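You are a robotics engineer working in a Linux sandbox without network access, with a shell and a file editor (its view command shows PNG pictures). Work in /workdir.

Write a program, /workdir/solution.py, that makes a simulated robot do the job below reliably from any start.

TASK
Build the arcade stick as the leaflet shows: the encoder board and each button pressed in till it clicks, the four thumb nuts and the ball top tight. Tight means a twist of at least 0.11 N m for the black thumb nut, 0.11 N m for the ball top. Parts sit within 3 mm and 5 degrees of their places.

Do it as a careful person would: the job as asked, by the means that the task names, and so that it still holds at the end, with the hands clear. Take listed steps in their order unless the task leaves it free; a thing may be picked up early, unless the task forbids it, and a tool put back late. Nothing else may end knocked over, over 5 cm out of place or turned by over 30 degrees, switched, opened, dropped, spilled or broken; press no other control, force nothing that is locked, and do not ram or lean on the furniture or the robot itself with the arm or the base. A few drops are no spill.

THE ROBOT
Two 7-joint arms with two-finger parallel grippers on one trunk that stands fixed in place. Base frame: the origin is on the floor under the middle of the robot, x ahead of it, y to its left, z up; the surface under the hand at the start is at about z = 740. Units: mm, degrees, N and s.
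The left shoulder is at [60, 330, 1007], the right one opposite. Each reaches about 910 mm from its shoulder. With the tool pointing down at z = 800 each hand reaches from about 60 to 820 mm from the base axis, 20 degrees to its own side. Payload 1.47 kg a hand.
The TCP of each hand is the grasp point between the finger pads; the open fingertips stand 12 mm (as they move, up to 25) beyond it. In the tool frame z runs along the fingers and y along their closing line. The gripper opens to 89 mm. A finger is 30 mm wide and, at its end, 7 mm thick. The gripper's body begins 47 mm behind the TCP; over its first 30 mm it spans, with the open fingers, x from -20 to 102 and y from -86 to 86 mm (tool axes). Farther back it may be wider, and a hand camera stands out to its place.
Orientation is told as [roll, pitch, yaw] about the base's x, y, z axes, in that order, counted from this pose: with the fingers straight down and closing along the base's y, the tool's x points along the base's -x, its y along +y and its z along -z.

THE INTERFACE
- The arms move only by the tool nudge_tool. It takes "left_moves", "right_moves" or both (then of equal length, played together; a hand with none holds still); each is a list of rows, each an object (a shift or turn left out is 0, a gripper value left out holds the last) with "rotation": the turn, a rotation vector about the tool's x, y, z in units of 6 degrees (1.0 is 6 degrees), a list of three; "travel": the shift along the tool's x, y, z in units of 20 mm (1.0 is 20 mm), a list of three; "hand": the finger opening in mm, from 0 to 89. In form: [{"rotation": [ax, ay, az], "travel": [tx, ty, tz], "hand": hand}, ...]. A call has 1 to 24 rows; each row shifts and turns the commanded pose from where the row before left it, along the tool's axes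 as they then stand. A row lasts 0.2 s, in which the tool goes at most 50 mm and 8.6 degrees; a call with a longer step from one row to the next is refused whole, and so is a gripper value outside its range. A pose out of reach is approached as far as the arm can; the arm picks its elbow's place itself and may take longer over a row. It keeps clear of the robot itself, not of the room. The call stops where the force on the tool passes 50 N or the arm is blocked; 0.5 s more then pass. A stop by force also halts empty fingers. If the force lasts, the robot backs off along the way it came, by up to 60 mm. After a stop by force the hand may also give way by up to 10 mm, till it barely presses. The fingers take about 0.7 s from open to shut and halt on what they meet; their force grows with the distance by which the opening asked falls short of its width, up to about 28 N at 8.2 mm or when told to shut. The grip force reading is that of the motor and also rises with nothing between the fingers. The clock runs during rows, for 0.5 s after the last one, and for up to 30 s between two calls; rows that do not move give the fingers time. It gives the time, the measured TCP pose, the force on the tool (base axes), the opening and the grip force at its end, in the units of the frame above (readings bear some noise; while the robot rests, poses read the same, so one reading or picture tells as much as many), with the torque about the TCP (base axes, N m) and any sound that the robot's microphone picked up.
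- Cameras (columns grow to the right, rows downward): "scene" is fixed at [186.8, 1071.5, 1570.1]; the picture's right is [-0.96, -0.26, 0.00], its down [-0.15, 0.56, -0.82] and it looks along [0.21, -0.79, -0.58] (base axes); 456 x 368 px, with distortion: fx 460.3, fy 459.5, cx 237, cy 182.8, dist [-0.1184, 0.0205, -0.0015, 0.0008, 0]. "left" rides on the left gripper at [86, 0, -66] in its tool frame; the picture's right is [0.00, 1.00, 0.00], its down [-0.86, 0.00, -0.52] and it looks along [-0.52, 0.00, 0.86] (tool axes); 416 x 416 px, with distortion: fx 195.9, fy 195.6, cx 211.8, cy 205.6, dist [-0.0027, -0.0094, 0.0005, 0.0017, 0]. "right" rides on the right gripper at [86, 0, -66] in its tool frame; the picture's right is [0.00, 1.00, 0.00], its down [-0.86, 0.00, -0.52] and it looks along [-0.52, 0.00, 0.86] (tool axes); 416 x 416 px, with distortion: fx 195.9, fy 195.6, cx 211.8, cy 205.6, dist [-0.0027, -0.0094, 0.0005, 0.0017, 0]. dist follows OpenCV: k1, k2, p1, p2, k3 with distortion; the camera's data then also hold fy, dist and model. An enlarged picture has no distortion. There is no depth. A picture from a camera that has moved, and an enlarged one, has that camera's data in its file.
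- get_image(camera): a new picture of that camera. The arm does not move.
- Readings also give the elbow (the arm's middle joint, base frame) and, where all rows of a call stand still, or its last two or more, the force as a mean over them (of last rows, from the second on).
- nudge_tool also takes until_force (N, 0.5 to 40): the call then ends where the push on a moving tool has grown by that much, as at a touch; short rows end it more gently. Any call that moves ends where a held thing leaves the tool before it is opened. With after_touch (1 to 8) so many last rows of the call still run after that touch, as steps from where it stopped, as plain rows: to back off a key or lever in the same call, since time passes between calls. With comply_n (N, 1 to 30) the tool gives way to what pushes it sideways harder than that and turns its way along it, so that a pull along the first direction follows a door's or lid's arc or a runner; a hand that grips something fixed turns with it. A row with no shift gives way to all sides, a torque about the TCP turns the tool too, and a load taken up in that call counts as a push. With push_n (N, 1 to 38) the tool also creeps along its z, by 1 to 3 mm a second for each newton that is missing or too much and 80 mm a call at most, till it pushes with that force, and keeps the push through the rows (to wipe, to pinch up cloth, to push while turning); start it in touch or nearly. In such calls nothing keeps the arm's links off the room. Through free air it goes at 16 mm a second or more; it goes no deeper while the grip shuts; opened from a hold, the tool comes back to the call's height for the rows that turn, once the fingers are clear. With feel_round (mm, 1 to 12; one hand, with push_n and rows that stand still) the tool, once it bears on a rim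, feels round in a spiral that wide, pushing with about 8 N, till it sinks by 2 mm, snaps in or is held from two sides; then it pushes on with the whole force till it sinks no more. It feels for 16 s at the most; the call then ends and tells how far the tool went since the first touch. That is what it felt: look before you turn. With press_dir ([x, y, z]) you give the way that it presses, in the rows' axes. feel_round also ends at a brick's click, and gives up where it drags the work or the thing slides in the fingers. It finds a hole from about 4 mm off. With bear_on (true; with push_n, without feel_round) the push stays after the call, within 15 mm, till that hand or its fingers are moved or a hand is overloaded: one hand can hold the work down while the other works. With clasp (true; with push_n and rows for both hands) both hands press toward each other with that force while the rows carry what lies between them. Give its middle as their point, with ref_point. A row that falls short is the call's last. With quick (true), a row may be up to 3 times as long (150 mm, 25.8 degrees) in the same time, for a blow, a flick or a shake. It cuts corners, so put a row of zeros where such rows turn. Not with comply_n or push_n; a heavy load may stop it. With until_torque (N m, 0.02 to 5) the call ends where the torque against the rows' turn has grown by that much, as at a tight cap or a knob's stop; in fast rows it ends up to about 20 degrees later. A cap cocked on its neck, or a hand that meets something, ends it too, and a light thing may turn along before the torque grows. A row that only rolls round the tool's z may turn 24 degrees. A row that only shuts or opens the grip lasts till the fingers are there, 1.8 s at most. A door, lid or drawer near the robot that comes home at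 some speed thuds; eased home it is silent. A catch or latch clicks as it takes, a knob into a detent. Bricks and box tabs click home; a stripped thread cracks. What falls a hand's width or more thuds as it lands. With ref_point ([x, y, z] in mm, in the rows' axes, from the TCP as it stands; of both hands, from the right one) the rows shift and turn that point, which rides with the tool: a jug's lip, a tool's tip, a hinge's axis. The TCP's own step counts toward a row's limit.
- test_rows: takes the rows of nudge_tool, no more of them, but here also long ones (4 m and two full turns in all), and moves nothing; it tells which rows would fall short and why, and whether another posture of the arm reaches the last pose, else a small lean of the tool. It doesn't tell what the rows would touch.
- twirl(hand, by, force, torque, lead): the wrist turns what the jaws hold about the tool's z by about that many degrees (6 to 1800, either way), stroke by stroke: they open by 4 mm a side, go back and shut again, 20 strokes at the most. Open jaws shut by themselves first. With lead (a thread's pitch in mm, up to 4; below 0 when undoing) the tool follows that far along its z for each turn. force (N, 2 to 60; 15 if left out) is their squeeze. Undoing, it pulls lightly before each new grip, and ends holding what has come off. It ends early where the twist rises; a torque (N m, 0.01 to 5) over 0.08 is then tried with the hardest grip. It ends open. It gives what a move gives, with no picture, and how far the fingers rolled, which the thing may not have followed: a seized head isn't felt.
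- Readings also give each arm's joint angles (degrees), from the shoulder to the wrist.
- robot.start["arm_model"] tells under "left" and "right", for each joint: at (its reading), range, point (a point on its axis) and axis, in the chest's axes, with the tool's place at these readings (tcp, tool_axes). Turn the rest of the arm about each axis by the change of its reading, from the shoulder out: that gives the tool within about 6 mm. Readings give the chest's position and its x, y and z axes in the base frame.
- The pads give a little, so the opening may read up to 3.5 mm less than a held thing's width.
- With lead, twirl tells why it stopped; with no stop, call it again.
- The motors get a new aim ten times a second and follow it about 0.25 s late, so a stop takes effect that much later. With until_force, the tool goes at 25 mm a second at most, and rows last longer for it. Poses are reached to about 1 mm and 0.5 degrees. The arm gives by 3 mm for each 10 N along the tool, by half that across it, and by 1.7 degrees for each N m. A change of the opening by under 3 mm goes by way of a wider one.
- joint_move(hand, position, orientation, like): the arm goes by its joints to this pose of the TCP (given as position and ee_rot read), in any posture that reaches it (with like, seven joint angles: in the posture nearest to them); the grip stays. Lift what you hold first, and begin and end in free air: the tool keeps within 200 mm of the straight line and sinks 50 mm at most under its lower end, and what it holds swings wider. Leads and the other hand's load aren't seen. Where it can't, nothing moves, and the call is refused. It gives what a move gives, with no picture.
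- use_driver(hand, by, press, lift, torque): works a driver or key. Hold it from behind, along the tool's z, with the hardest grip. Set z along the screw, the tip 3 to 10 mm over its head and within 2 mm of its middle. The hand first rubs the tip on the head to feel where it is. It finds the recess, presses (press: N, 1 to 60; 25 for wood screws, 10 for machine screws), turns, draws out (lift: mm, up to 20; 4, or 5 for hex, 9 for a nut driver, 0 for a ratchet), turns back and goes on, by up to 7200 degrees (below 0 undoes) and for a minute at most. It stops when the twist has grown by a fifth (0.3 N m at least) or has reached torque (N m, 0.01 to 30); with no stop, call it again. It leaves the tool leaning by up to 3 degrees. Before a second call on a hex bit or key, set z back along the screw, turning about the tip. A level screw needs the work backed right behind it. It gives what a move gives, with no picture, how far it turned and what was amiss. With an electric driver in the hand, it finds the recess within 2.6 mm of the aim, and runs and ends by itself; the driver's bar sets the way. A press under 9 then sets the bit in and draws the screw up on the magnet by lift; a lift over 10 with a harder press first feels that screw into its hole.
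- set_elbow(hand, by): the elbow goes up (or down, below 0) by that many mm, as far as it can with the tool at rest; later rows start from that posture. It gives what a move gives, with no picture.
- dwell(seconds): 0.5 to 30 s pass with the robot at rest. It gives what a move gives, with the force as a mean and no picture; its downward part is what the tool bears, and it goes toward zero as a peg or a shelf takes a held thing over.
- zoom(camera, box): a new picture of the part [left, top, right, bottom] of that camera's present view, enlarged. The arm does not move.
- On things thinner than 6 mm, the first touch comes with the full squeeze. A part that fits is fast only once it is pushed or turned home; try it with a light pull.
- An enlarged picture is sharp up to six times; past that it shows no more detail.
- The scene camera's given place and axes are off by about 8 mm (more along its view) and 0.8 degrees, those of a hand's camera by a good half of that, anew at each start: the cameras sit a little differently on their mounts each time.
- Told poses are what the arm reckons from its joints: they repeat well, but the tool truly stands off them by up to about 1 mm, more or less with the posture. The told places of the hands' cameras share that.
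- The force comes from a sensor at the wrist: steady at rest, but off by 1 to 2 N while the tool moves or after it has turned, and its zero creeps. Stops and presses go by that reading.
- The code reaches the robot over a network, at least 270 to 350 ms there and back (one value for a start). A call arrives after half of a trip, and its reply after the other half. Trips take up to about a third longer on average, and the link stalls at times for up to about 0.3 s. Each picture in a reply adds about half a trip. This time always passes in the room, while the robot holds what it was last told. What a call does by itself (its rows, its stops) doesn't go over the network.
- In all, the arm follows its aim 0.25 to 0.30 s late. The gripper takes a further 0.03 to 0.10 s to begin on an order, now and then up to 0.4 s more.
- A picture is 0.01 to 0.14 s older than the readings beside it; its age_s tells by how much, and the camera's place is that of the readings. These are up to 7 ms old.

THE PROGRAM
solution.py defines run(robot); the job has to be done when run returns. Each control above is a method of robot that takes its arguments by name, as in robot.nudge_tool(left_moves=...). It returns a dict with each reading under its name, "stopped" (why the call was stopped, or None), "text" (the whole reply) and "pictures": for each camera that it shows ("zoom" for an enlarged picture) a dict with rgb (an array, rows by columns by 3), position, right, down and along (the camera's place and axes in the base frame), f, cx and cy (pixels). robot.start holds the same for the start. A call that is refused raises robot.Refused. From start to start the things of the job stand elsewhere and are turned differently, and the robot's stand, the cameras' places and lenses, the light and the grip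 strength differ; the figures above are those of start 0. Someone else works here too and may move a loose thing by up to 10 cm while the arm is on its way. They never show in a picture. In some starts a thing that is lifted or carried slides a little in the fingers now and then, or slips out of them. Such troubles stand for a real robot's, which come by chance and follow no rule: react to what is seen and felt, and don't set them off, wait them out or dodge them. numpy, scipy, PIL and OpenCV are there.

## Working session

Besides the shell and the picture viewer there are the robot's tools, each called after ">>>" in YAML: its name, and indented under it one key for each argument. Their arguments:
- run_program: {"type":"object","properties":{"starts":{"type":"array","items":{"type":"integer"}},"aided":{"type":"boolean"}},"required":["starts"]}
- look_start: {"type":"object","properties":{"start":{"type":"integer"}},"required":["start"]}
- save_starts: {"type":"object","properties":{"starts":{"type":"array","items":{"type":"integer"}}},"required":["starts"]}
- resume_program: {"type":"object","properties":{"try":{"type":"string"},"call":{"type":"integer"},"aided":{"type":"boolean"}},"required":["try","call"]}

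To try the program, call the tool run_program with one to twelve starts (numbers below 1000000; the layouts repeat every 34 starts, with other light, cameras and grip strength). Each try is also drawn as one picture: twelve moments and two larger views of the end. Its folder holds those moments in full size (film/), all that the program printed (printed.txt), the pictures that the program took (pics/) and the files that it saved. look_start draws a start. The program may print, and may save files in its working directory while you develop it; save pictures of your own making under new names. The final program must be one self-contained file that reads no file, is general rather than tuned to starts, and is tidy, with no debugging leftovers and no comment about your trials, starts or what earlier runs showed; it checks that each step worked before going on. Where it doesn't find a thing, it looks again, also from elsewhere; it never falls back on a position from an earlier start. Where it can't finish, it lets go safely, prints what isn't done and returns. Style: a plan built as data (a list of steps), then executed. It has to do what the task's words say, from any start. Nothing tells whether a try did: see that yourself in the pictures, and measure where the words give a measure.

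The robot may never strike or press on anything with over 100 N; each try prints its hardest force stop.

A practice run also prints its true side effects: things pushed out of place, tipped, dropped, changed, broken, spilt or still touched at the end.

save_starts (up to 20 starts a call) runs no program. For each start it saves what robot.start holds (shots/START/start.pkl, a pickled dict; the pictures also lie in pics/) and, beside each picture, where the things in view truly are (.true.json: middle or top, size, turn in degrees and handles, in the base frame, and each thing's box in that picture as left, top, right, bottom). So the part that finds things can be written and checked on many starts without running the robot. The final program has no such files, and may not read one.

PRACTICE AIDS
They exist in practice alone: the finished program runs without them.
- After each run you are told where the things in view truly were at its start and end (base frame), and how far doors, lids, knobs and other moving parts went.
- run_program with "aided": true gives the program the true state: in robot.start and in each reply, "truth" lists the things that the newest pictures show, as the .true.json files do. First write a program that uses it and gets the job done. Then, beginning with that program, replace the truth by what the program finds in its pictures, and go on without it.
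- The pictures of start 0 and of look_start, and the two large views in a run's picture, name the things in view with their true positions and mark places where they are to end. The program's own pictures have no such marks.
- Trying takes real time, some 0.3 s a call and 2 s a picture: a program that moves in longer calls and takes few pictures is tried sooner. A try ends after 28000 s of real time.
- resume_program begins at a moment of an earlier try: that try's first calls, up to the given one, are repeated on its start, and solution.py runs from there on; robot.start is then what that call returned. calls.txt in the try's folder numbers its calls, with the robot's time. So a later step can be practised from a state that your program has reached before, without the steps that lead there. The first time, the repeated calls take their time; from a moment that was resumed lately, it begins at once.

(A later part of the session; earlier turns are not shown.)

```bash
cd /workdir; cat src/40_arm* src/45_room* 
```

```text
# ---------------------------------------------------------------- arms

JOINT_LOW = vec(-170, -63, -170, 28, -160, -85, -171)
JOINT_HIGH = vec(170, 110, 170, 177.5, 160, 170, 171)


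class Trouble(Exception):
    """Something did not go as it should; the step may be tried again."""


class NoWay(Trouble):
    """The arm cannot go there; nothing has moved."""


class Missing(Trouble):
    """A part has gone astray near a place; the step must begin anew."""

    def __init__(self, text, place):
        super().__init__(text)
        self.place = place


def fingertip(opening):
    """How far the fingertips stand beyond the TCP: they swing on their links."""
    return np.sqrt(54.7 ** 2 - (opening / 2 - 9.5) ** 2) - 29.5


def rows_of(path):
    changes = [a.inv @ b for a, b in zip(path, path[1:])]
    return [{"travel": (change.p / 20).tolist(), "rotation": (turn_of(change.R) / 6).tolist()} for change in changes]


class Chain:
    """An arm's kinematics, with the elbow kept in an upright plane."""

    def __init__(self, model, chest):
        self.at, self.points, self.axes = vec(*model["at"]), chest(model["point"]), unit(model["axis"] @ chest.R.T)
        self.tool = chest @ Pose(vec(*model["tcp"]), vec(*model["tool_axes"]).T)
        self.shoulder = self.points[0]
        self.corner = vec(-np.inf, -np.inf)

    def forward(self, joints):
        link, points, axes = Pose(np.zeros(3)), [], []
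        for point, axis, change in zip(self.points, self.axes, joints - self.at):
            points.append(link(point))
            axes.append(link.R @ axis)
            link = link @ Pose(np.zeros(3)).turned(turn(axis * change), point)
        return link @ self.tool, np.array(points), np.array(axes)

    def wrist_roll(self, joints):
        """How far the last joint has turned the tool about its z."""
        return joints[6] * np.sign(self.axes[6] @ self.tool.axis)

    def wall_gap(self, points):
        """What the elbow and the wrist among the joints' points leave free to the room's corner."""
        return (points[3:5, :2] - self.corner).min() - 100

    def within_reach(self, pose):
        wrist = pose(Z * -247) - self.shoulder
        return norm(wrist) < 718 and norm(wrist[:2]) > 200

    def solve(self, pose):
        """Joint angles that reach the pose with room to spare, or None."""
        if not self.within_reach(pose):
            return None
        bearing, sense, free = heading(pose(Z * -247) - self.shoulder), np.sign(self.axes[0, 2]), [0, 1, 3, 4, 5, 6]
        joints = vec(sense * bearing, 10, 0, 120, 0, 50, sense * (180 - (pose.yaw - bearing) % 360))
        for _ in range(25):
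            tool, points, axes = self.forward(joints)
            miss = np.r_[(pose.p - tool.p) / 300, cv2.Rodrigues(pose.R @ tool.R.T)[0].ravel()]
            if np.abs(miss).max() < 1e-3:
                joints[6] = wrap(joints[6])
                fits = (joints > JOINT_LOW).all() and (joints < JOINT_HIGH).all() and self.wall_gap(points) > 0
                return joints if fits else None
            jacobian = np.vstack([np.cross(axes, tool.p - points).T / 300, axes.T])[:, free]
            step = np.degrees(np.linalg.solve(jacobian.T @ jacobian + 1e-3 * np.eye(6), jacobian.T @ miss))
            joints[free] += step * min(1, 25 / np.abs(step).max())
        return None


class Arm:
    """One arm with its gripper and camera."""

    def __init__(self, robot, name):
        start = robot.start
        self.robot, self.name = robot, name
        self.chain = Chain(start["arm_model"][name], Pose(vec(*start["chest position"]), vec(*start["chest axes"]).T))
        self.side = np.sign(self.chain.shoulder[1])
        self.skew = Pose(np.zeros(3))       # where this arm takes the case to be, in the frame that both agree on
        self.mount = np.zeros(7)
        self.camera_bias = np.zeros(6)
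        self.held, self.clicked, self.parked = None, False, False
        self.note(start)
        self.aim = self.pose

    def note(self, reply):
        def reading(key):
            return np.array(reply[f"{self.name}_{key}"], float)
        attitude = Rotation.from_euler("xyz", reading("ee_rot"), degrees=True).as_matrix()
        self.pose = Pose(reading("position"), attitude @ TOOL_DOWN)
        self.opening, self.joints = float(reading("gripper_width")), reading("joint angles")
        self.stopped, self.text = reply["stopped"], reply["text"]
        self.jolted = "left the tool" in (self.stopped or "")
        self.clicked |= bool(re.search("heard:.*(snap|click)", self.text))

    def call(self, control, aim=None, **arguments):
        try:
            reply = getattr(self.robot, control)(**arguments)
        except self.robot.Refused as refusal:
            raise NoWay(f"{control} was refused: {refusal}") from None
        self.note(reply)
        self.keep_aim(aim or self.pose)
        if self.held and self.opening < 4:
            lost, self.held = self.held, None
            raise Missing(f"the {lost.kind.name} has slipped out of the fingers", self.pose.p)
        return reply

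    def keep_aim(self, aim):
        """Follows the commanded pose, from which the next rows count."""
        self.parked = False
        self.aim = Pose(self.pose.p if self.stopped or norm(aim.p - self.pose.p) > 12 else aim.p,
                        self.pose.R if aim.turn_to(self.pose) > 1.5 else aim.R)

    def play(self, rows, aim=None, **options):
        self.call("nudge_tool", aim, **{f"{self.name}_moves": rows}, **options)

    def move(self, *poses, step=45.0, opening=None, **options):
        """Goes through the poses on straight lines; tells whether nothing stopped it."""
        grip = {} if opening is None else {"hand": float(opening)}
        for _ in range(40):
            path = [self.aim]
            for pose in poses:
                path += between(path[-1], pose, step, 8.0)
            part = path[:25]
            self.play([row | grip for row in rows_of(part)], part[-1], **options)
            if self.stopped and not self.jolted:
                break
            poses = path[self.nearest(part):] if self.jolted else path[25:]
            if not poses:
                return True
        return False

    def nearest(self, poses):
        return np.argmin([norm(pose.p - self.pose.p) + pose.turn_to(self.pose) for pose in poses])

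    def swing_to(self, pose):
        """Goes by the joints, through free air."""
        joints = self.chain.solve(pose)
        if joints is None:
            raise NoWay("a pose is out of reach")
        for _ in range(3):
            self.call("joint_move", pose, hand=self.name, position=pose.p.tolist(),
                      orientation=roll_pitch_yaw(pose.R @ TOOL_DOWN), like=joints.tolist())
            if not self.jolted:
                break
        if self.stopped:
            raise Trouble(f"the {self.name} arm was stopped: {self.stopped}")

    def roll(self, by):
        count = int(abs(by) / 22) + 1
        self.play([{"rotation": [0, 0, float(by / count / 6)]}] * count, self.aim @ Pose(np.zeros(3), turn(Z * by)))

    def go(self, *poses, **options):
        """A move that nothing should stop."""
        if len(poses) == 1 and norm(poses[0].p - self.aim.p) < 0.2 and poses[0].turn_to(self.aim) < 0.2:
            return
        if not self.move(*poses, **options):
            raise Trouble(f"the {self.name} arm was stopped: {self.stopped}")

    def home_in(self, *poses, **options):
        """Goes to each pose in turn, making good what it was off before."""
        for pose in poses:
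            self.aim = Pose(self.pose.p, self.aim.R)
            self.go(pose, **options)

    def feel(self, pose, step=1.0, force=2.0):
        """Goes toward the pose till it is held up twice at one place; tells how far it fell short."""
        way, short = unit(pose.p - self.aim.p), np.inf
        for _ in range(8):
            arrived = self.move(pose, step=step, until_force=force)
            before, short = short, (pose.p - self.pose.p) @ way
            if arrived or short < 0.7 or before - short < 0.7:
                break
        return short

    def grip(self, opening):
        self.play([{"hand": float(np.clip(opening, 0, 89))}], self.aim)

    def take(self, thing, width):
        """Shuts the fingers on the thing."""
        self.grip(0)
        if abs(self.opening - width) > 3:
            raise Missing(f"the fingers did not close on the {thing.kind.name}", thing.pose.p)
        hold = self.pose.inv @ thing.pose
        self.held = replace(thing, pose=hold + -Y * hold.p[1])

    def release(self, by=6.0):
        self.held = None
        self.grip(self.opening + by)

    def halfway(self, end):
        """A station on the joints' way to the pose, at which the tool has not sunk."""
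        joints = self.chain.solve(end)
        middle = end if joints is None else self.chain.forward((self.joints + joints) / 2)[0]
        return middle + Z * max(0, (self.pose.p + end.p)[2] / 2 - middle.p[2])

    def effort(self, *poses):
        """How far the joints must go to the first of the poses; infinite if they cannot go through them all."""
        way = []
        for pose in poses:
            joints = self.chain.solve(pose)
            if joints is None or (way and np.abs(joints - way[-1]).max() > 100):
                return np.inf
            way.append(joints)
        return np.abs(way[0] - self.joints).max() + 3 * max(0, abs(way[-1][6]) - 100)

    def look(self, point=None, width=0.0):
        """A picture that many mm wide round the point, or of all that the fingers leave free."""
        lens = self.robot.start["pictures"][self.name]
        side = lens["rgb"].shape[1]
        middle, half = vec(side / 2, 0), side * (width or 0.28)
        if point is not None:
            local = (self.pose @ CAMERA.varied(self.mount[:6])).inv(point)
            half = np.clip(width / 2 * lens["f"] / local[2], side / 13, side / 2)
            middle = local[:2] / local[2] * lens["f"] + [lens["cx"], lens["cy"]]
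        half = int(half)
        u, v = (int(value) for value in np.clip(middle, half, side - half))
        picture = self.robot.zoom(camera=self.name, box=[u - half, v - half, u + half, v + half])["pictures"]["zoom"]
        axes = Rotation.from_matrix(np.column_stack([picture["right"], picture["down"], picture["along"]]))
        tool = Pose(vec(*picture["position"]), axes.as_matrix()) @ CAMERA.inv
        return View(picture, tool.varied(-self.camera_bias), self.mount)


# ---------------------------------------------------------------- keeping clear

@cache
def hand_points(opening):
    """Points on the outside of the hand in the tool frame, and the margin that each one needs."""
    half, tip = opening / 2, fingertip(opening)

    def mirrored(xs, ys, zs):
        return [(x, s * y, z) for x in xs for y in ys for z in zs for s in (-1, 1)]
    fingers = (mirrored((-15.7, -10, -5, 0, 5, 10, 15.7), (half, half + 6.5), (tip,))
               + mirrored((-15.7, 15.7), (half, half + 6.5), (tip - 12, tip - 25, tip - 38))
               + mirrored((-8, 0, 8), (half + 12.5,), (tip - 7, tip - 22, tip - 38)))
    body = (mirrored((-15, 15), (half + 18,), (tip - 42,)) + mirrored((-7, 7), (half + 32, half + 47), (tip - 55,))
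            + mirrored((-30, -15, 0, 15, 30), (8, 24, 46), (-47,)) + mirrored((-64, -48), (6, 18), (-78,))
            + mirrored((70, 86, 102), (6, 17), (-56,)) + mirrored((112,), (17,), (-85,))
            + mirrored((-64, 45), (35,), (-130, -250)))
    return np.array(fingers + body, float), np.repeat([0.0, 6.0], [len(fingers), len(body)])


def clearance(blocks, pose, opening):
    """The least gap between the hand and the blocks, up to 30 mm."""
    points, margins = hand_points(round(opening))
    points = pose(points)
    lowest = points[:, 2].min()
    return min([30.0] + [(block.distance(points) - margins).min() for block in blocks
                         if block.top > lowest - 36 and block.aside(pose.p) < 200])


def swing_gap(arm, route, blocks):
    """The least gap that the arm leaves when its joints take it evenly from pose to pose of the route."""
    gap, start = np.inf, arm.joints
    for end in map(arm.chain.solve, route):
        if end is None:
            return -np.inf
        for joints in np.linspace(start, end, int(np.abs(end - start).max() / 15) + 6)[1:]:
            tool, points, _ = arm.chain.forward(joints)
            gap = min(gap, arm.chain.wall_gap(points), clearance(blocks, tool, arm.opening))
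        start = end
    return gap


def low_over(blocks, poses, arm):
    """The poses at the heights at which the hand and its load just pass the blocks, rising and sinking only once."""
    hand, margins = hand_points(round(arm.opening))
    heights = []
    for pose in poses:
        load = replace(arm.held, pose=pose @ arm.held.pose)
        points = np.vstack([pose(hand), load.foot])
        reach = 8 + np.r_[margins, norm((load.hull - load.foot)[:, :2]).max()]
        heights.append(max((block.top + 9 + pose.p[2] - points[block.aside(points) < reach, 2]).max(initial=0) for block in blocks))
    heights = maximum_filter1d(heights, 3)
    heights = np.minimum(np.maximum.accumulate(heights), np.maximum.accumulate(heights[::-1])[::-1])
    return [Pose(vec(*pose.p[:2], height), pose.R) for pose, height in zip(poses, heights)]


class Room:
    """The table as far as it is known: the work mat's fixtures round the case, and the parts."""

    def __init__(self, case, arms):
        self.case = self.mat = case
        self.columns = [Block(Pose(arm.chain.shoulder + Z * 400), radius=70) for arm in arms]
        self.loose, self.fitted = [], {}
        self.changed = []       # places round which something has moved
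        self.empty = []         # places where a guess came to nothing
        for arm in arms:
            arm.chain.corner = case([*CORNER, 0])[:2]

    def box(self, xs, ys, top):
        return Block(self.mat @ Pose(vec(np.mean(xs), np.mean(ys), top)), (np.ptp(xs) / 2, np.ptp(ys) / 2))

    @property
    def closed(self):
        return any(thing.kind is PANEL for thing in self.fitted.values())

    @property
    def likely(self):
        return [thing for thing in self.loose if thing.score > (0.45 if thing.kind in SMALL_PARTS else 0.55)]

    @property
    def grounds(self):
        """What a part can lie on: the case, the mat and the table."""
        return [Block(self.case + Z * (DECK if self.closed else FLOOR), CASE_HALF),
                self.box(*MAT_EXTENT, MAT), self.box(*TABLE_EXTENT, TABLE)]

    @property
    def holes(self):
        """The button holes that are open in the deck."""
        places = [self.case([*hole, DECK]) for hole in sum(LARGE_HOLES.values(), SMALL_HOLES)] * self.closed
        return [Block(Pose(place), radius=15) for place in places
                if all(norm(thing.pose.p - place) > 10 for thing in self.fitted.values() if thing.kind.profile)]

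    @property
    def walls(self):
        if self.closed:
            return self.grounds[:1]
        ends = corners(CASE_HALF[0] - 8, CASE_HALF[1] - 8)
        return [Block(self.case @ Pose((a + b) / 2), np.abs(a - b)[:2] / 2 + 8) for a, b in zip(ends, np.roll(ends, 1, 0))] + [
            Block(self.case @ Pose(vec(*SHAFT, -33)), (30, 30))]

    def levels(self, point):
        """The heights at which something may rest near the point."""
        blocks = self.grounds + [self.box(*stand) for stand in STANDS]
        cover = max((block.top for block in blocks if block.aside(point) < -14), default=0)
        sunk = [self.case.p[2] + DECK - BUTTON_DEPTH] * any(hole.aside(point) < -5 for hole in self.holes)
        return [block.top for block in blocks if block.aside(point) < 14 and block.top >= cover] + sunk

    def foot_of(self, view, point):
        """Where a small thing would stand that is seen in the direction of the point."""
        for ground in self.grounds:
            place = view.on_level(view.project(point), ground.top + 8)
            if ground.aside(place) < 0:
                return place - Z * 8
        return None

    def obstacles(self, target=None):
        """All that stands on the mat or round it, but the target; what stands round it begins beyond the target."""
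        own = self.mat.inv(target.hull) if target else np.zeros((1, 3))
        low, high = own.min(0), own.max(0)
        leaflet = max(MAT_EXTENT[0][1], high[0] + 12)
        blocks = [self.box((leaflet + 20 * k, 700), LEAFLET_SPAN, MAT + 25 * k + 15) for k in range(10)]
        blocks += [self.box(TABLE_EXTENT[0], (-900, min(TRAY_EDGE, low[1] + 4)), TABLE + 40),
                   self.box(TABLE_EXTENT[0], (max(BASKET_EDGE, high[1] - 4), 900), TABLE + 60),
                   self.box((-900, 900), (-1200, CORNER[1] + 15), 2000),
                   *self.walls, *self.columns]
        blocks += [Block(self.case @ Pose(vec(*stud, 12)), radius=3) for stud in STUDS]
        blocks += [self.box(*stand) for stand in STANDS]
        things = self.likely + list(self.fitted.values())
        return blocks + [block for thing in things if thing is not target for block in thing.blocks]

    def blocks(self, target=None):
        return self.grounds + self.obstacles(target)

    def above(self, pose, held=None):
        """The tool's pose, raised till the hand and its load are higher than all parts."""
        points = hand_points(20)[0] if held is None else np.vstack([hand_points(20)[0], held.hull])
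        ceiling = max([self.case.p[2] + 42] + [thing.hull[:, 2].max() for thing in self.fitted.values()]) + 10
        return pose + Z * max(0, ceiling - pose(points)[:, 2].min())

    def overhang(self, thing):
        """The shift that takes the thing from under the rims of the tray and the basket."""
        ys = self.mat.inv(thing.hull)[:, 1]
        return self.mat.R[:, 1] * np.clip(max(0, TRAY_EDGE - ys.min()) + min(0, BASKET_EDGE - ys.max()), -6, 6)

    def ways(self, start, end):
        """Lines over the table from start to end, first those that keep off the case, where a fallen part may be lost."""
        ring, own = vec(*CASE_HALF, 0) + 35, self.case.inv(end)
        side = np.argmax((np.abs(own) - ring)[:2])
        own[side] = np.copysign(ring[side], own[side])
        stations, lines = self.case(corners(*ring[:2])), []
        for count, gate in itertools.product(range(3), ([], [self.case(own)])):
            for stops in itertools.permutations(stations, count):
                ends = [start, *stops, *gate, end]
                lines.append(np.vstack([start] + [np.linspace(a, b, int(norm((b - a)[:2]) / 16) + 2)[1:]
                                                  for a, b in zip(ends, ends[1:])]))
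        risks = self.grounds[:1] + self.holes
        return sorted(lines, key=lambda line: len(line) + 2 * sum(np.sum(block.aside(line) < 12) for block in risks))

    def move_case(self, case):
        for thing in self.fitted.values():
            thing.pose = case @ self.case.inv @ thing.pose
        self.case = case

    def is_fitted(self, thing):
        return any(norm((thing.pose.p - other.pose.p)[:2]) < (other.kind.size[0] / 2 if other.kind.profile else 10)
                   for other in self.fitted.values() if other.kind is thing.kind or other.kind in (NUT, LARGE, SMALL))

    def note(self, thing):
        """Enters a guess at a loose part, unless a better one of its class is in its place."""
        kinds = SMALL_PARTS if thing.kind in SMALL_PARTS else [thing.kind]
        rivals = [other for other in self.loose if other.kind in kinds and other.overlaps(thing)]
        if all(thing.score > other.score for other in rivals) and not self.is_fitted(thing):
            self.loose = [other for other in self.loose if other not in rivals] + [thing]

    def settle(self, thing):
        """Enters a part that is known for sure, in the stead of all guesses that it rules out."""
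        def ruled_out(other):
            if other.kind is thing.kind and thing.kind not in SMALL_PARTS:
                return True
            if other.score >= SURE:
                return norm(other.pose.p - thing.pose.p) < 10
            return other.overlaps(thing) and (other.kind in SMALL_PARTS or other.score < 0.55)
        thing.score = SURE
        self.loose = [other for other in self.loose if not ruled_out(other)] + [thing]

    def forget(self, thing):
        self.loose = [other for other in self.loose if other is not thing]

    def scan(self, view):
        """Enters all that looks like a part in a view from above."""
        feet = [self.foot_of(view, place) for place in blobs(view, self.mat.p[2] + MAT + 8)]
        things = [single_thing(view, kind, self.mat.p[2] + level) for kind, levels in SINGLE_LEVELS.items()
                  if all(thing.kind is not kind for thing in self.fitted.values()) for level in levels]
        covers = [Block(self.case, CASE_HALF)] * (not self.closed) + [
            thing.blocks[0] for thing in things + self.loose if thing.kind is PANEL and thing.score > 0.5]
        feet = [foot for foot in feet if foot is not None and all(cover.aside(foot) > 0 for cover in covers)]
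        things += [small_thing(view, foot) for foot in feet]
        if not self.fitted:
            chips = [foot for foot in feet if np.sum(norm(feet - foot) < 42) > 2
                     and colour_at(view, foot + Z * 8, 7) in ("black", "blue")]
            things += [recognise([view], [BOARD], foot, reach=14) for foot in chips]
        for thing in sorted(things, key=doubt):
            thing.score *= 0.7 ** sum(norm((place - thing.pose.p)[:2]) < 9 for place in self.empty)
            if thing.kind in (LEVER, WASHER) and norm(self.case.inv(thing.pose.p)[:2] - SHAFT) < 30:
                thing.score *= 0.6      # their empty seats look much like them
            if thing.score > 0.33 and self.grounds[-1].aside(thing.pose.p) < 0:
                self.note(thing)
```

```bash
cd /workdir; cat src/50_grasp* src/60_finder* 
```

```text
# ---------------------------------------------------------------- grasps

PAD = 15.7          # half the width of a finger
HAND_GAP = 1.2      # what each of two hands leaves free beside a part's waist
BALL_TILT = 30      # how far the hand may lean to take or leave a ball that has rolled


@dataclass(eq=False)
class Grasp:
    pose: Pose
    width: float
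    cost: float
    opening: float = 0.0
    gap: float = 0.0


def holds(thing):
    """The ways to hold the thing: cost, tool axes, the point between the fingertips, and which end is held."""
    kind, pose = thing.kind, thing.pose
    if kind is BALL:
        pose = Pose(pose.p, swing(Z, pose.axis, BALL_TILT))
    elif thing.lies:
        # One end of a lying part is left sticking out at the back of the hand, for the other hand to take.
        for end, depth, shift in itertools.product((-1, 1), (6, 4.5, 3), (0, 6) if kind is SLEEVE else (0,)):
            along = pose.axis * end
            closing = unit(np.cross(along, Z))
            axes = np.column_stack([along, closing, np.cross(along, closing)])
            yield 1.5 * (end + 1) + 6 - depth + shift / 3, axes, pose(Z * kind.waist) + axes @ [PAD + HAND_GAP + shift, 0, depth], end
        return
    for yaw, aside in itertools.product(range(90, 450, kind.symmetry or 15), (0, 6, -6, 11, -11)):
        cost = 0 if aside == 0 else 3 + abs(aside) / 5
        if pose.axis[2] < 0:
            axes = pose.R @ turn(Z * yaw)
            yield cost, axes, pose(Z * (kind.waist - HAND_GAP)) + axes[:, 0] * aside, -1
            continue
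        for (rise, z), lean in itertools.product(enumerate(np.linspace(*kind.grip_z, 3)), (0, 10, -10, 20, -20)):
            axes = pose.R @ down(yaw, lean)
            yield cost + 1.2 * rise + abs(lean) / 4, axes, pose(Z * z) + axes[:, 0] * aside, 1


def best_grasp(arm, thing, blocks, failed):
    """The grasp that is plainest and keeps clearest of the blocks, unlike those that failed; None if out of reach."""
    grasps, best = [], None
    for cost, axes, tips, end in holds(thing):
        width = thing.kind.width(end)
        grasps += [Grasp(Pose(tips - axes[:, 2] * fingertip(width), axes), width, cost + extra, width + play)
                   for play, extra in ((11, 0), (7, 1), (4, 2.5))]
    for grasp in sorted(grasps, key=lambda g: g.cost):
        if best and grasp.cost >= best.cost:
            break
        if not arm.chain.within_reach(grasp.pose):
            continue
        grasp.gap = clearance(blocks, grasp.pose, grasp.opening)
        grasp.cost += max(0, 3.5 - grasp.gap) ** 2 / 2
        grasp.cost += 5 * sum(norm(pose.p - grasp.pose.p) < 15 and abs(pose.R[:, 1] @ grasp.pose.R[:, 1]) > 0.85
                              for pose in failed)
        if best is None or grasp.cost < best.cost:
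            grasp.cost += arm.effort(grasp.pose + Z * 110, grasp.pose) / 200
            if grasp.cost < (best.cost if best else np.inf):
                best = grasp
    return best


def hook(side, roll, along, yaw):
    """The tool's pose in the panel's frame, and its opening, with a long edge caught between its slanted fingers."""
    opening = (3.7 + 7 * np.cos(np.radians(roll))) / np.sin(np.radians(roll))
    axes = turn(Y * side * roll) @ down(yaw)
    lower_pad = vec(0, np.sign(axes[0, 1]) * side * opening / 2, fingertip(opening) - 7)
    return Pose(vec(side * CASE_HALF[0], along, -1.5) - axes @ lower_pad, axes), opening


class Clasp:
    """Both hands on the panel's long edges, each gap mm outside its edge."""
    OPEN, SHUT = 5.0, -3.0
    BALANCE = 4.5       # where the panel's weight acts, along its y

    def __init__(self, arms, panel, route, blocks):
        """Chooses how to hook on so that the hands keep clear and can follow the route."""
        self.arms, self.panel, self.gap, options = arms, panel, self.OPEN, []
        for shift in (0, 8, -8):
            hooks = [self.best_hook(arm, self.BALANCE + shift, route, blocks) for arm in arms]
            options.append((sum(grasp.cost for grasp in hooks) + abs(shift) / 4, hooks))
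        self.hooks = dict(zip(arms, min(options, key=lambda option: option[0])[1]))

    def best_hook(self, arm, along, route, blocks):
        side, grasps = np.sign(self.panel.R[1, 0] + 0.5 * self.panel.R[0, 0]) * arm.side, []
        for roll, yaw in itertools.product((22, 26, 18, 30), (90, 270)):
            pose, opening = hook(side, roll, along, yaw)
            if arm.effort(*(place @ pose for place in route)) < np.inf:
                gap = clearance(blocks, self.panel @ (pose + X * side * self.OPEN), opening)
                grasps.append(Grasp(pose, 0, abs(roll - 22) / 4 + max(0, 3.5 - gap) ** 2, opening, gap))
        if not grasps:
            raise Trouble("the panel's way is out of reach")
        return min(grasps, key=lambda grasp: grasp.cost)

    def tool(self, arm, panel=None, gap=None):
        pose = self.hooks[arm].pose
        return (panel or self.panel) @ (pose + X * np.sign(pose.p[0]) * (self.gap if gap is None else gap))

    def move(self, panel, gap, step, **options):
        """Takes both hands along with the panel's pose; tells whether nothing stopped them."""
        path = between(self.panel, panel, step, 2.5, int(abs(gap - self.gap)))
        states, first = list(zip(path, np.linspace(self.gap, gap, len(path) + 1)[1:])), self.arms[0]
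        while part := states[:24]:
            ways = {arm: [self.tool(arm, *state) for state in part] for arm in self.arms}
            rows = {f"{arm.name}_moves": rows_of([arm.aim] + way) for arm, way in ways.items()}
            reply = first.call("nudge_tool", **rows, **options)
            for arm, way in ways.items():
                arm.note(reply)
                arm.keep_aim(way[-1])
            if first.stopped:
                self.panel, self.gap = part[first.nearest(ways[first])]
                self.panel += Z * np.mean([arm.pose.p[2] - self.tool(arm).p[2] for arm in self.arms])
                return False
            (self.panel, self.gap), states = part[-1], states[24:]
        return True

    def go(self, panel, gap, step):
        """A move that nothing should stop. If the panel rattles in the fingers, it goes on when it is seen there."""
        for _ in range(8):
            if self.move(panel, gap, step):
                return
            if not self.arms[0].jolted or not self.bears_panel():
                break
        raise Trouble(f"the hands were stopped with the panel: {self.arms[0].stopped}")

    def lower(self, panel, step, force):
        for _ in range(8):
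            if self.move(panel, self.SHUT, step, until_force=force) or not self.arms[0].jolted:
                return

    def bears_panel(self):
        seen = self.sight(self.panel)
        return seen.score > 0.2 and abs(seen.pose.p[2] - self.panel.p[2]) < 4

    def sight(self, panel):
        """The panel as both cameras see it near that pose."""
        views = [arm.look(panel(Y * 50 * np.sign(self.hooks[arm].pose.R[1, 0])), 220) for arm in self.arms]
        return refine(views, Thing(PANEL, panel), FREE, (6, 3, 1.6, 0.9))


# ---------------------------------------------------------------- looking about

RIM_HEIGHT = 740 - TABLE
SURVEY = [(x, y, 350) for x, y in ((115, -335), (-120, -335), (-120, -55), (-120, 235), (115, 235), (115, -55))]
SEARCH = [(x, y, 290) for y in (-400, -200, 0, 200, 370) for x in (-170, 0, 190)]


class Finder:
    """Moves the hands' cameras about and keeps the model of the room up to date."""

    def __init__(self, robot):
        self.arms = Arm(robot, "left"), Arm(robot, "right")
        self.room = None

    def other(self, arm):
        return self.arms[arm is self.arms[0]]

    def by_reach(self, *places):
        """The arms in the order in which they suit the first place, and the others if they can."""
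        def strain(arm):
            strains = [abs(norm((place - arm.chain.shoulder)[:2]) - 460) for place in places]
            return max(150, strains[0], min(max(strains), 240)) + strains[0] / 100 + 20 * arm.parked
        return sorted(self.arms, key=strain)

    def use(self, arm):
        """Gives that arm the table to itself."""
        self.park(self.other(arm))
        return arm

    def park(self, arm):
        if not arm.parked:
            self.travel(arm, Pose(arm.chain.shoulder + [350, 25 + 65 * arm.side, 300], down(180)))
            arm.parked = True

    def rise(self, arm):
        arm.go(self.room.above(arm.aim, arm.held), step=20)

    def travel(self, arm, pose, target=None, opening=None):
        """Goes over everything on the table to the pose, or to the first place above it that is as high."""
        blocks, end = self.room.blocks(target), self.room.above(pose, arm.held)
        self.rise(arm)
        straight = between(arm.aim, end, 30, 8)
        if len(straight) > 4 or abs(arm.joints[2]) > 25 or any(clearance(blocks, place, 60) < 0 for place in straight[:-1]):
            self.swing_over(arm, end, blocks)
        arm.go(end, step=30, opening=opening)
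        if opening is not None and abs(arm.opening - opening) > 1:
            arm.grip(opening)
        if norm(arm.pose.p - end.p) > 6:
            raise NoWay(f"the {arm.name} arm falls short of a pose")

    def swing_over(self, arm, end, blocks):
        """Goes by the joints to the pose or to just above it, by the first route that is clear and that the robot takes."""
        start, hub = arm.pose, arm.chain.shoulder + [340, -130 * arm.side, 20]
        routes = [[end], [arm.halfway(end), end], [start + Z * 70, end + Z * 70], [Pose(hub, start.R), end],
                  [Pose(hub, end.R), end], [Pose(hub, start.R), Pose(hub, end.R), end], [Pose(hub, down(180)), end]]
        least = min(6, arm.chain.wall_gap(arm.chain.forward(arm.joints)[1]),
                    *(clearance(blocks, place, arm.opening) for place in (start, end))) - 3
        for route in routes:
            if swing_gap(arm, route, blocks) > least:
                with contextlib.suppress(NoWay):
                    return [arm.swing_to(place) for place in route]
        raise NoWay(f"the {arm.name} arm finds no clear way")

    def view_from(self, arm, point, height, slant=0, leans=(13, 0, 26, -12), yaws=range(0, 360, 30), target=None):
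        """Brings the camera that high over the point and slant aside; tells whether the arm can."""
        blocks, options = self.room.obstacles(target), []
        near = sorted((block for block in blocks if block.aside(point) > 0), key=lambda block: block.aside(point))[:6]
        for (rank, lean), yaw, aside in itertools.product(enumerate(leans), yaws, {slant, 0.7 * slant}):
            axes, eye = down(yaw, lean), point + turn(Z * yaw) @ [-aside, 0, height]
            pose = self.room.above(Pose(eye - axes @ CAMERA.p, axes))
            sight = np.linspace(point + Z * 2, eye, 40)[:20]
            free = min(block.aside(sight[sight[:, 2] < block.top]).min(initial=20) for block in near) if slant > 0 else 20
            options.append((150 * rank + 6 * abs(slant - aside) + 40 * (20 - free) + pose.turn_to(arm.pose), pose))
        fits = (pose for _, pose in sorted(options, key=lambda option: option[0])
                if clearance(blocks, pose, 80) > 6 and arm.effort(pose) < np.inf)
        for pose in itertools.islice(fits, 4):
            with contextlib.suppress(NoWay):
                self.travel(arm, pose, target, opening=80)
                return True
        return False

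    def find_case(self):
        """Finds the case in a wide view, and at which end the lever's seat is."""
        arm, axes = self.use(self.arms[0]) if self.room else self.arms[0], down(180, 13)
        for x, y in ((460, 110), (400, 300), (560, 110)):
            arm.swing_to(Pose(vec(x, y, RIM_HEIGHT + 315) - axes @ CAMERA.p, axes))
            view = arm.look(None, 0.5)
            case, score = search_level(view, RIM, RIM_HEIGHT, range(-90, 90, 3), 3.0, view.rgb @ MAT_TINT)
            if score > 0.6:
                view, shifts = arm.look(case.p, 300), grid_of((6, 1), (6, 1), 0, 0, 0, 0)
                ends = [Thing(LEVER_SEAT, case.varied(vec(0, 0, 0, 0, 0, yaw))) for yaw in (0, 180)]
                return max(ends, key=lambda end: best_change([view], end, shifts).score).pose
        raise Trouble("the case is not to be seen")

    def calibrate(self, arm):
        """Finds how the camera sits on the hand from views of the case's rim, and feels that rim's height."""
        case, views, biases = self.room.case, [], []
        bearing = heading(case.p - arm.chain.shoulder)
        arm.mount, arm.camera_bias = np.zeros(7), np.zeros(6)
        for yaw, lean, slant in ((180, 13, 0), (120, 30, -30), (45, 13, 0), (240, 0, 30), (315, 13, 0)):
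            if any(self.view_from(self.use(arm), case.p, 260, slant, (lean, lean + 10, lean - 10), [bearing + turned])
                   for turned in (yaw, (yaw + 180) / 2)):
                views.append(arm.look(case.p, 340))
                biases.append(views[-1].tool.p - arm.pose.p)
        if len(views) < 3:
            raise Trouble("the case cannot be seen from enough sides")
        arm.mount, case, share = calibrate(views, case)
        if share < 0.5:
            raise Trouble("the views of the case do not agree")
        bias = np.mean(biases, axis=0)
        rim = self.probe(arm, case([2 - CASE_HALF[0], 30 * arm.side, 0]) - bias, 8, 8)
        if abs(rim) > 5:
            raise Trouble("the case's rim is not where it was seen")
        arm.camera_bias[:3] = bias - Z * rim
        return case + -arm.camera_bias[:3]

    def probe(self, arm, point, above, below):
        """Feels with shut fingers how far over the point the first thing is, between these limits."""
        poses = sorted((Pose(point + Z * fingertip(0), down(yaw)) for yaw in arm.aim.yaw + np.arange(0, 360, 45)),
                       key=arm.pose.turn_to)
        pose = next((pose for pose in poses if arm.effort(pose) < np.inf), poses[0])
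        self.travel(arm, pose + Z * (above + 5), opening=0)
        arm.home_in(pose + Z * (above + 2), step=10)
        return arm.feel(pose + Z * -below) - below

    def watch_case(self, arm):
        """Follows the case, which may have been shifted."""
        room = self.room
        if self.view_from(self.use(arm), room.case.p, 260):
            rise = Z * (DECK if room.closed else -1)
            seen = refine([arm.look(room.case.p, 340)], Thing(OUTLINE, room.case @ arm.skew + rise), LEVEL, (4, 2, 1))
            if seen.score < 0.55:
                view = arm.look(None, 0.5)
                pose, _ = search_level(view, OUTLINE.marks, seen.pose.p[2], room.case.yaw + np.arange(-45, 46, 3), 3.0)
                seen = refine([arm.look(pose.p, 340)], Thing(OUTLINE, pose), LEVEL, (6, 3, 2, 1))
            if seen.score > 0.55:
                room.move_case((seen.pose + -rise) @ arm.skew.inv)

    def scan(self, x, y, height):
        point = self.room.mat([x, y, MAT])
        for arm, yaws in itertools.product(self.by_reach(point + Y * 60), (range(0, 360, 90), range(0, 360, 30))):
            if self.view_from(self.use(arm), point, height, leans=(13, 4, 22), yaws=yaws):
                return self.room.scan(arm.look())
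        return None

    def inspect(self, arm, guess):
        """What two close views show in the place of the guess, or None."""
        kind, room = guess.kind, self.room
        kinds = [kind] if kind not in SMALL_PARTS else list(dict.fromkeys([kind] + lookalikes(guess.colour)))
        width, height = max(110 if kind.profile else 150, 1.2 * max(kind.size) + 40), 300 if kind is PANEL else 215
        if not self.view_from(self.use(arm), guess.foot, height, target=guess):
            return None
        top = arm.look(guess.pose.p, width)
        if kind is PANEL:
            thing = single_thing(top, kind, guess.foot[2])
        else:
            feet = [vec(*guess.foot[:2], level) for level in room.levels(guess.foot)
                    if abs(level - guess.foot[2]) > 5 and guess.score < SURE]
            thing = min((recognise([top], kinds, foot, reach=16) for foot in [guess.foot] + feet), key=doubt)
        if thing.score < 0.3 or not self.view_from(arm, thing.foot, height - 10, 135, (0, 12, -12), target=guess):
            return None
        views = [top, arm.look(thing.pose.p, width)]
        if kind is PANEL:
            thing = refine(views, thing, FREE, (8, 4, 2, 1))
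        else:
            seats = [guess.foot[2]] * (guess in room.fitted.values())
            thing = recognise(views, kinds, thing.foot, room.levels(thing.foot) + seats, reach=8)
        if thing.kind is BALL:
            unmoved = kind is BALL and norm(thing.pose.p - guess.pose.p) < 4
            thing = with_hole(views, thing) or replace(thing, pose=Pose(thing.pose.p, (guess if unmoved else thing).pose.R))
        return thing if thing.score > 0.3 and thing.colour in (thing.kind.colours or [thing.colour]) else None

    def confirm(self, guess, *places, strict=True):
        """Replaces a guess at a loose part by what is really there, seen by the arm that suits the places."""
        thing = self.inspect(self.by_reach(guess.pose.p, *places)[0], guess)
        self.room.forget(guess)
        if thing and not self.room.is_fitted(thing) and thing.score > strict * (0.48 if thing.lies else 0.38):
            self.room.settle(thing)
            return thing
        self.room.empty.append(guess.pose.p)
        self.room.changed += [guess.pose.p] * bool(guess.score > 0.6)
        return None

    def best_guess(self, kind, colour):
        """The loose thing that is most likely such a part, or None. One that has fallen on the case goes first."""
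        def promise(thing):
            if thing.matches(kind, colour):
                return thing.score + (thing.score > 0.55 and room.grounds[0].aside(thing.pose.p) < 0)
            alike = thing.score < SURE and thing.kind in SMALL_PARTS and thing.colour in ([colour] if colour else kind.colours)
            return 0.8 * thing.score * alike

        room = self.room
        while room.changed:
            self.scan(*np.clip(room.mat.inv(room.changed.pop()), min(SEARCH), max(SEARCH)))
        return max(filter(promise, room.loose), key=promise, default=None)

    def find(self, kind, colour, *places):
        """Such a loose part, freshly seen. Where none is known, it looks over the table again."""
        for viewpoints, strict in ((SEARCH, True), (SURVEY + SEARCH, False)):
            last = self.room.mat.inv(min(self.arms, key=lambda arm: arm.parked).pose.p)
            for viewpoint in [None] + sorted(viewpoints, key=lambda point: norm(point[:2] - last[:2])):
                if viewpoint:
                    self.scan(*viewpoint)
                while guess := self.best_guess(kind, colour):
                    thing = self.confirm(guess, *places, strict=strict)
                    if thing and thing.matches(kind, colour):
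                        return thing
            self.room.empty.clear()
        raise Trouble(f"no {colour} {kind.name} is to be found".replace("  ", " "))

    def look_round(self, ball):
        """Seeks the hole of a ball that may have rolled, from low views on four sides."""
        arm = self.use(self.by_reach(ball.pose.p)[0])
        for yaw in range(0, 360, 90):
            if self.view_from(arm, ball.foot, 170, 220, (-12, 0), (yaw - 20, yaw, yaw + 20), ball):
                if seen := with_hole([arm.look(ball.pose.p, 110)], ball):
                    ball.pose = Pose(ball.pose.p, seen.pose.R)
                    return
```

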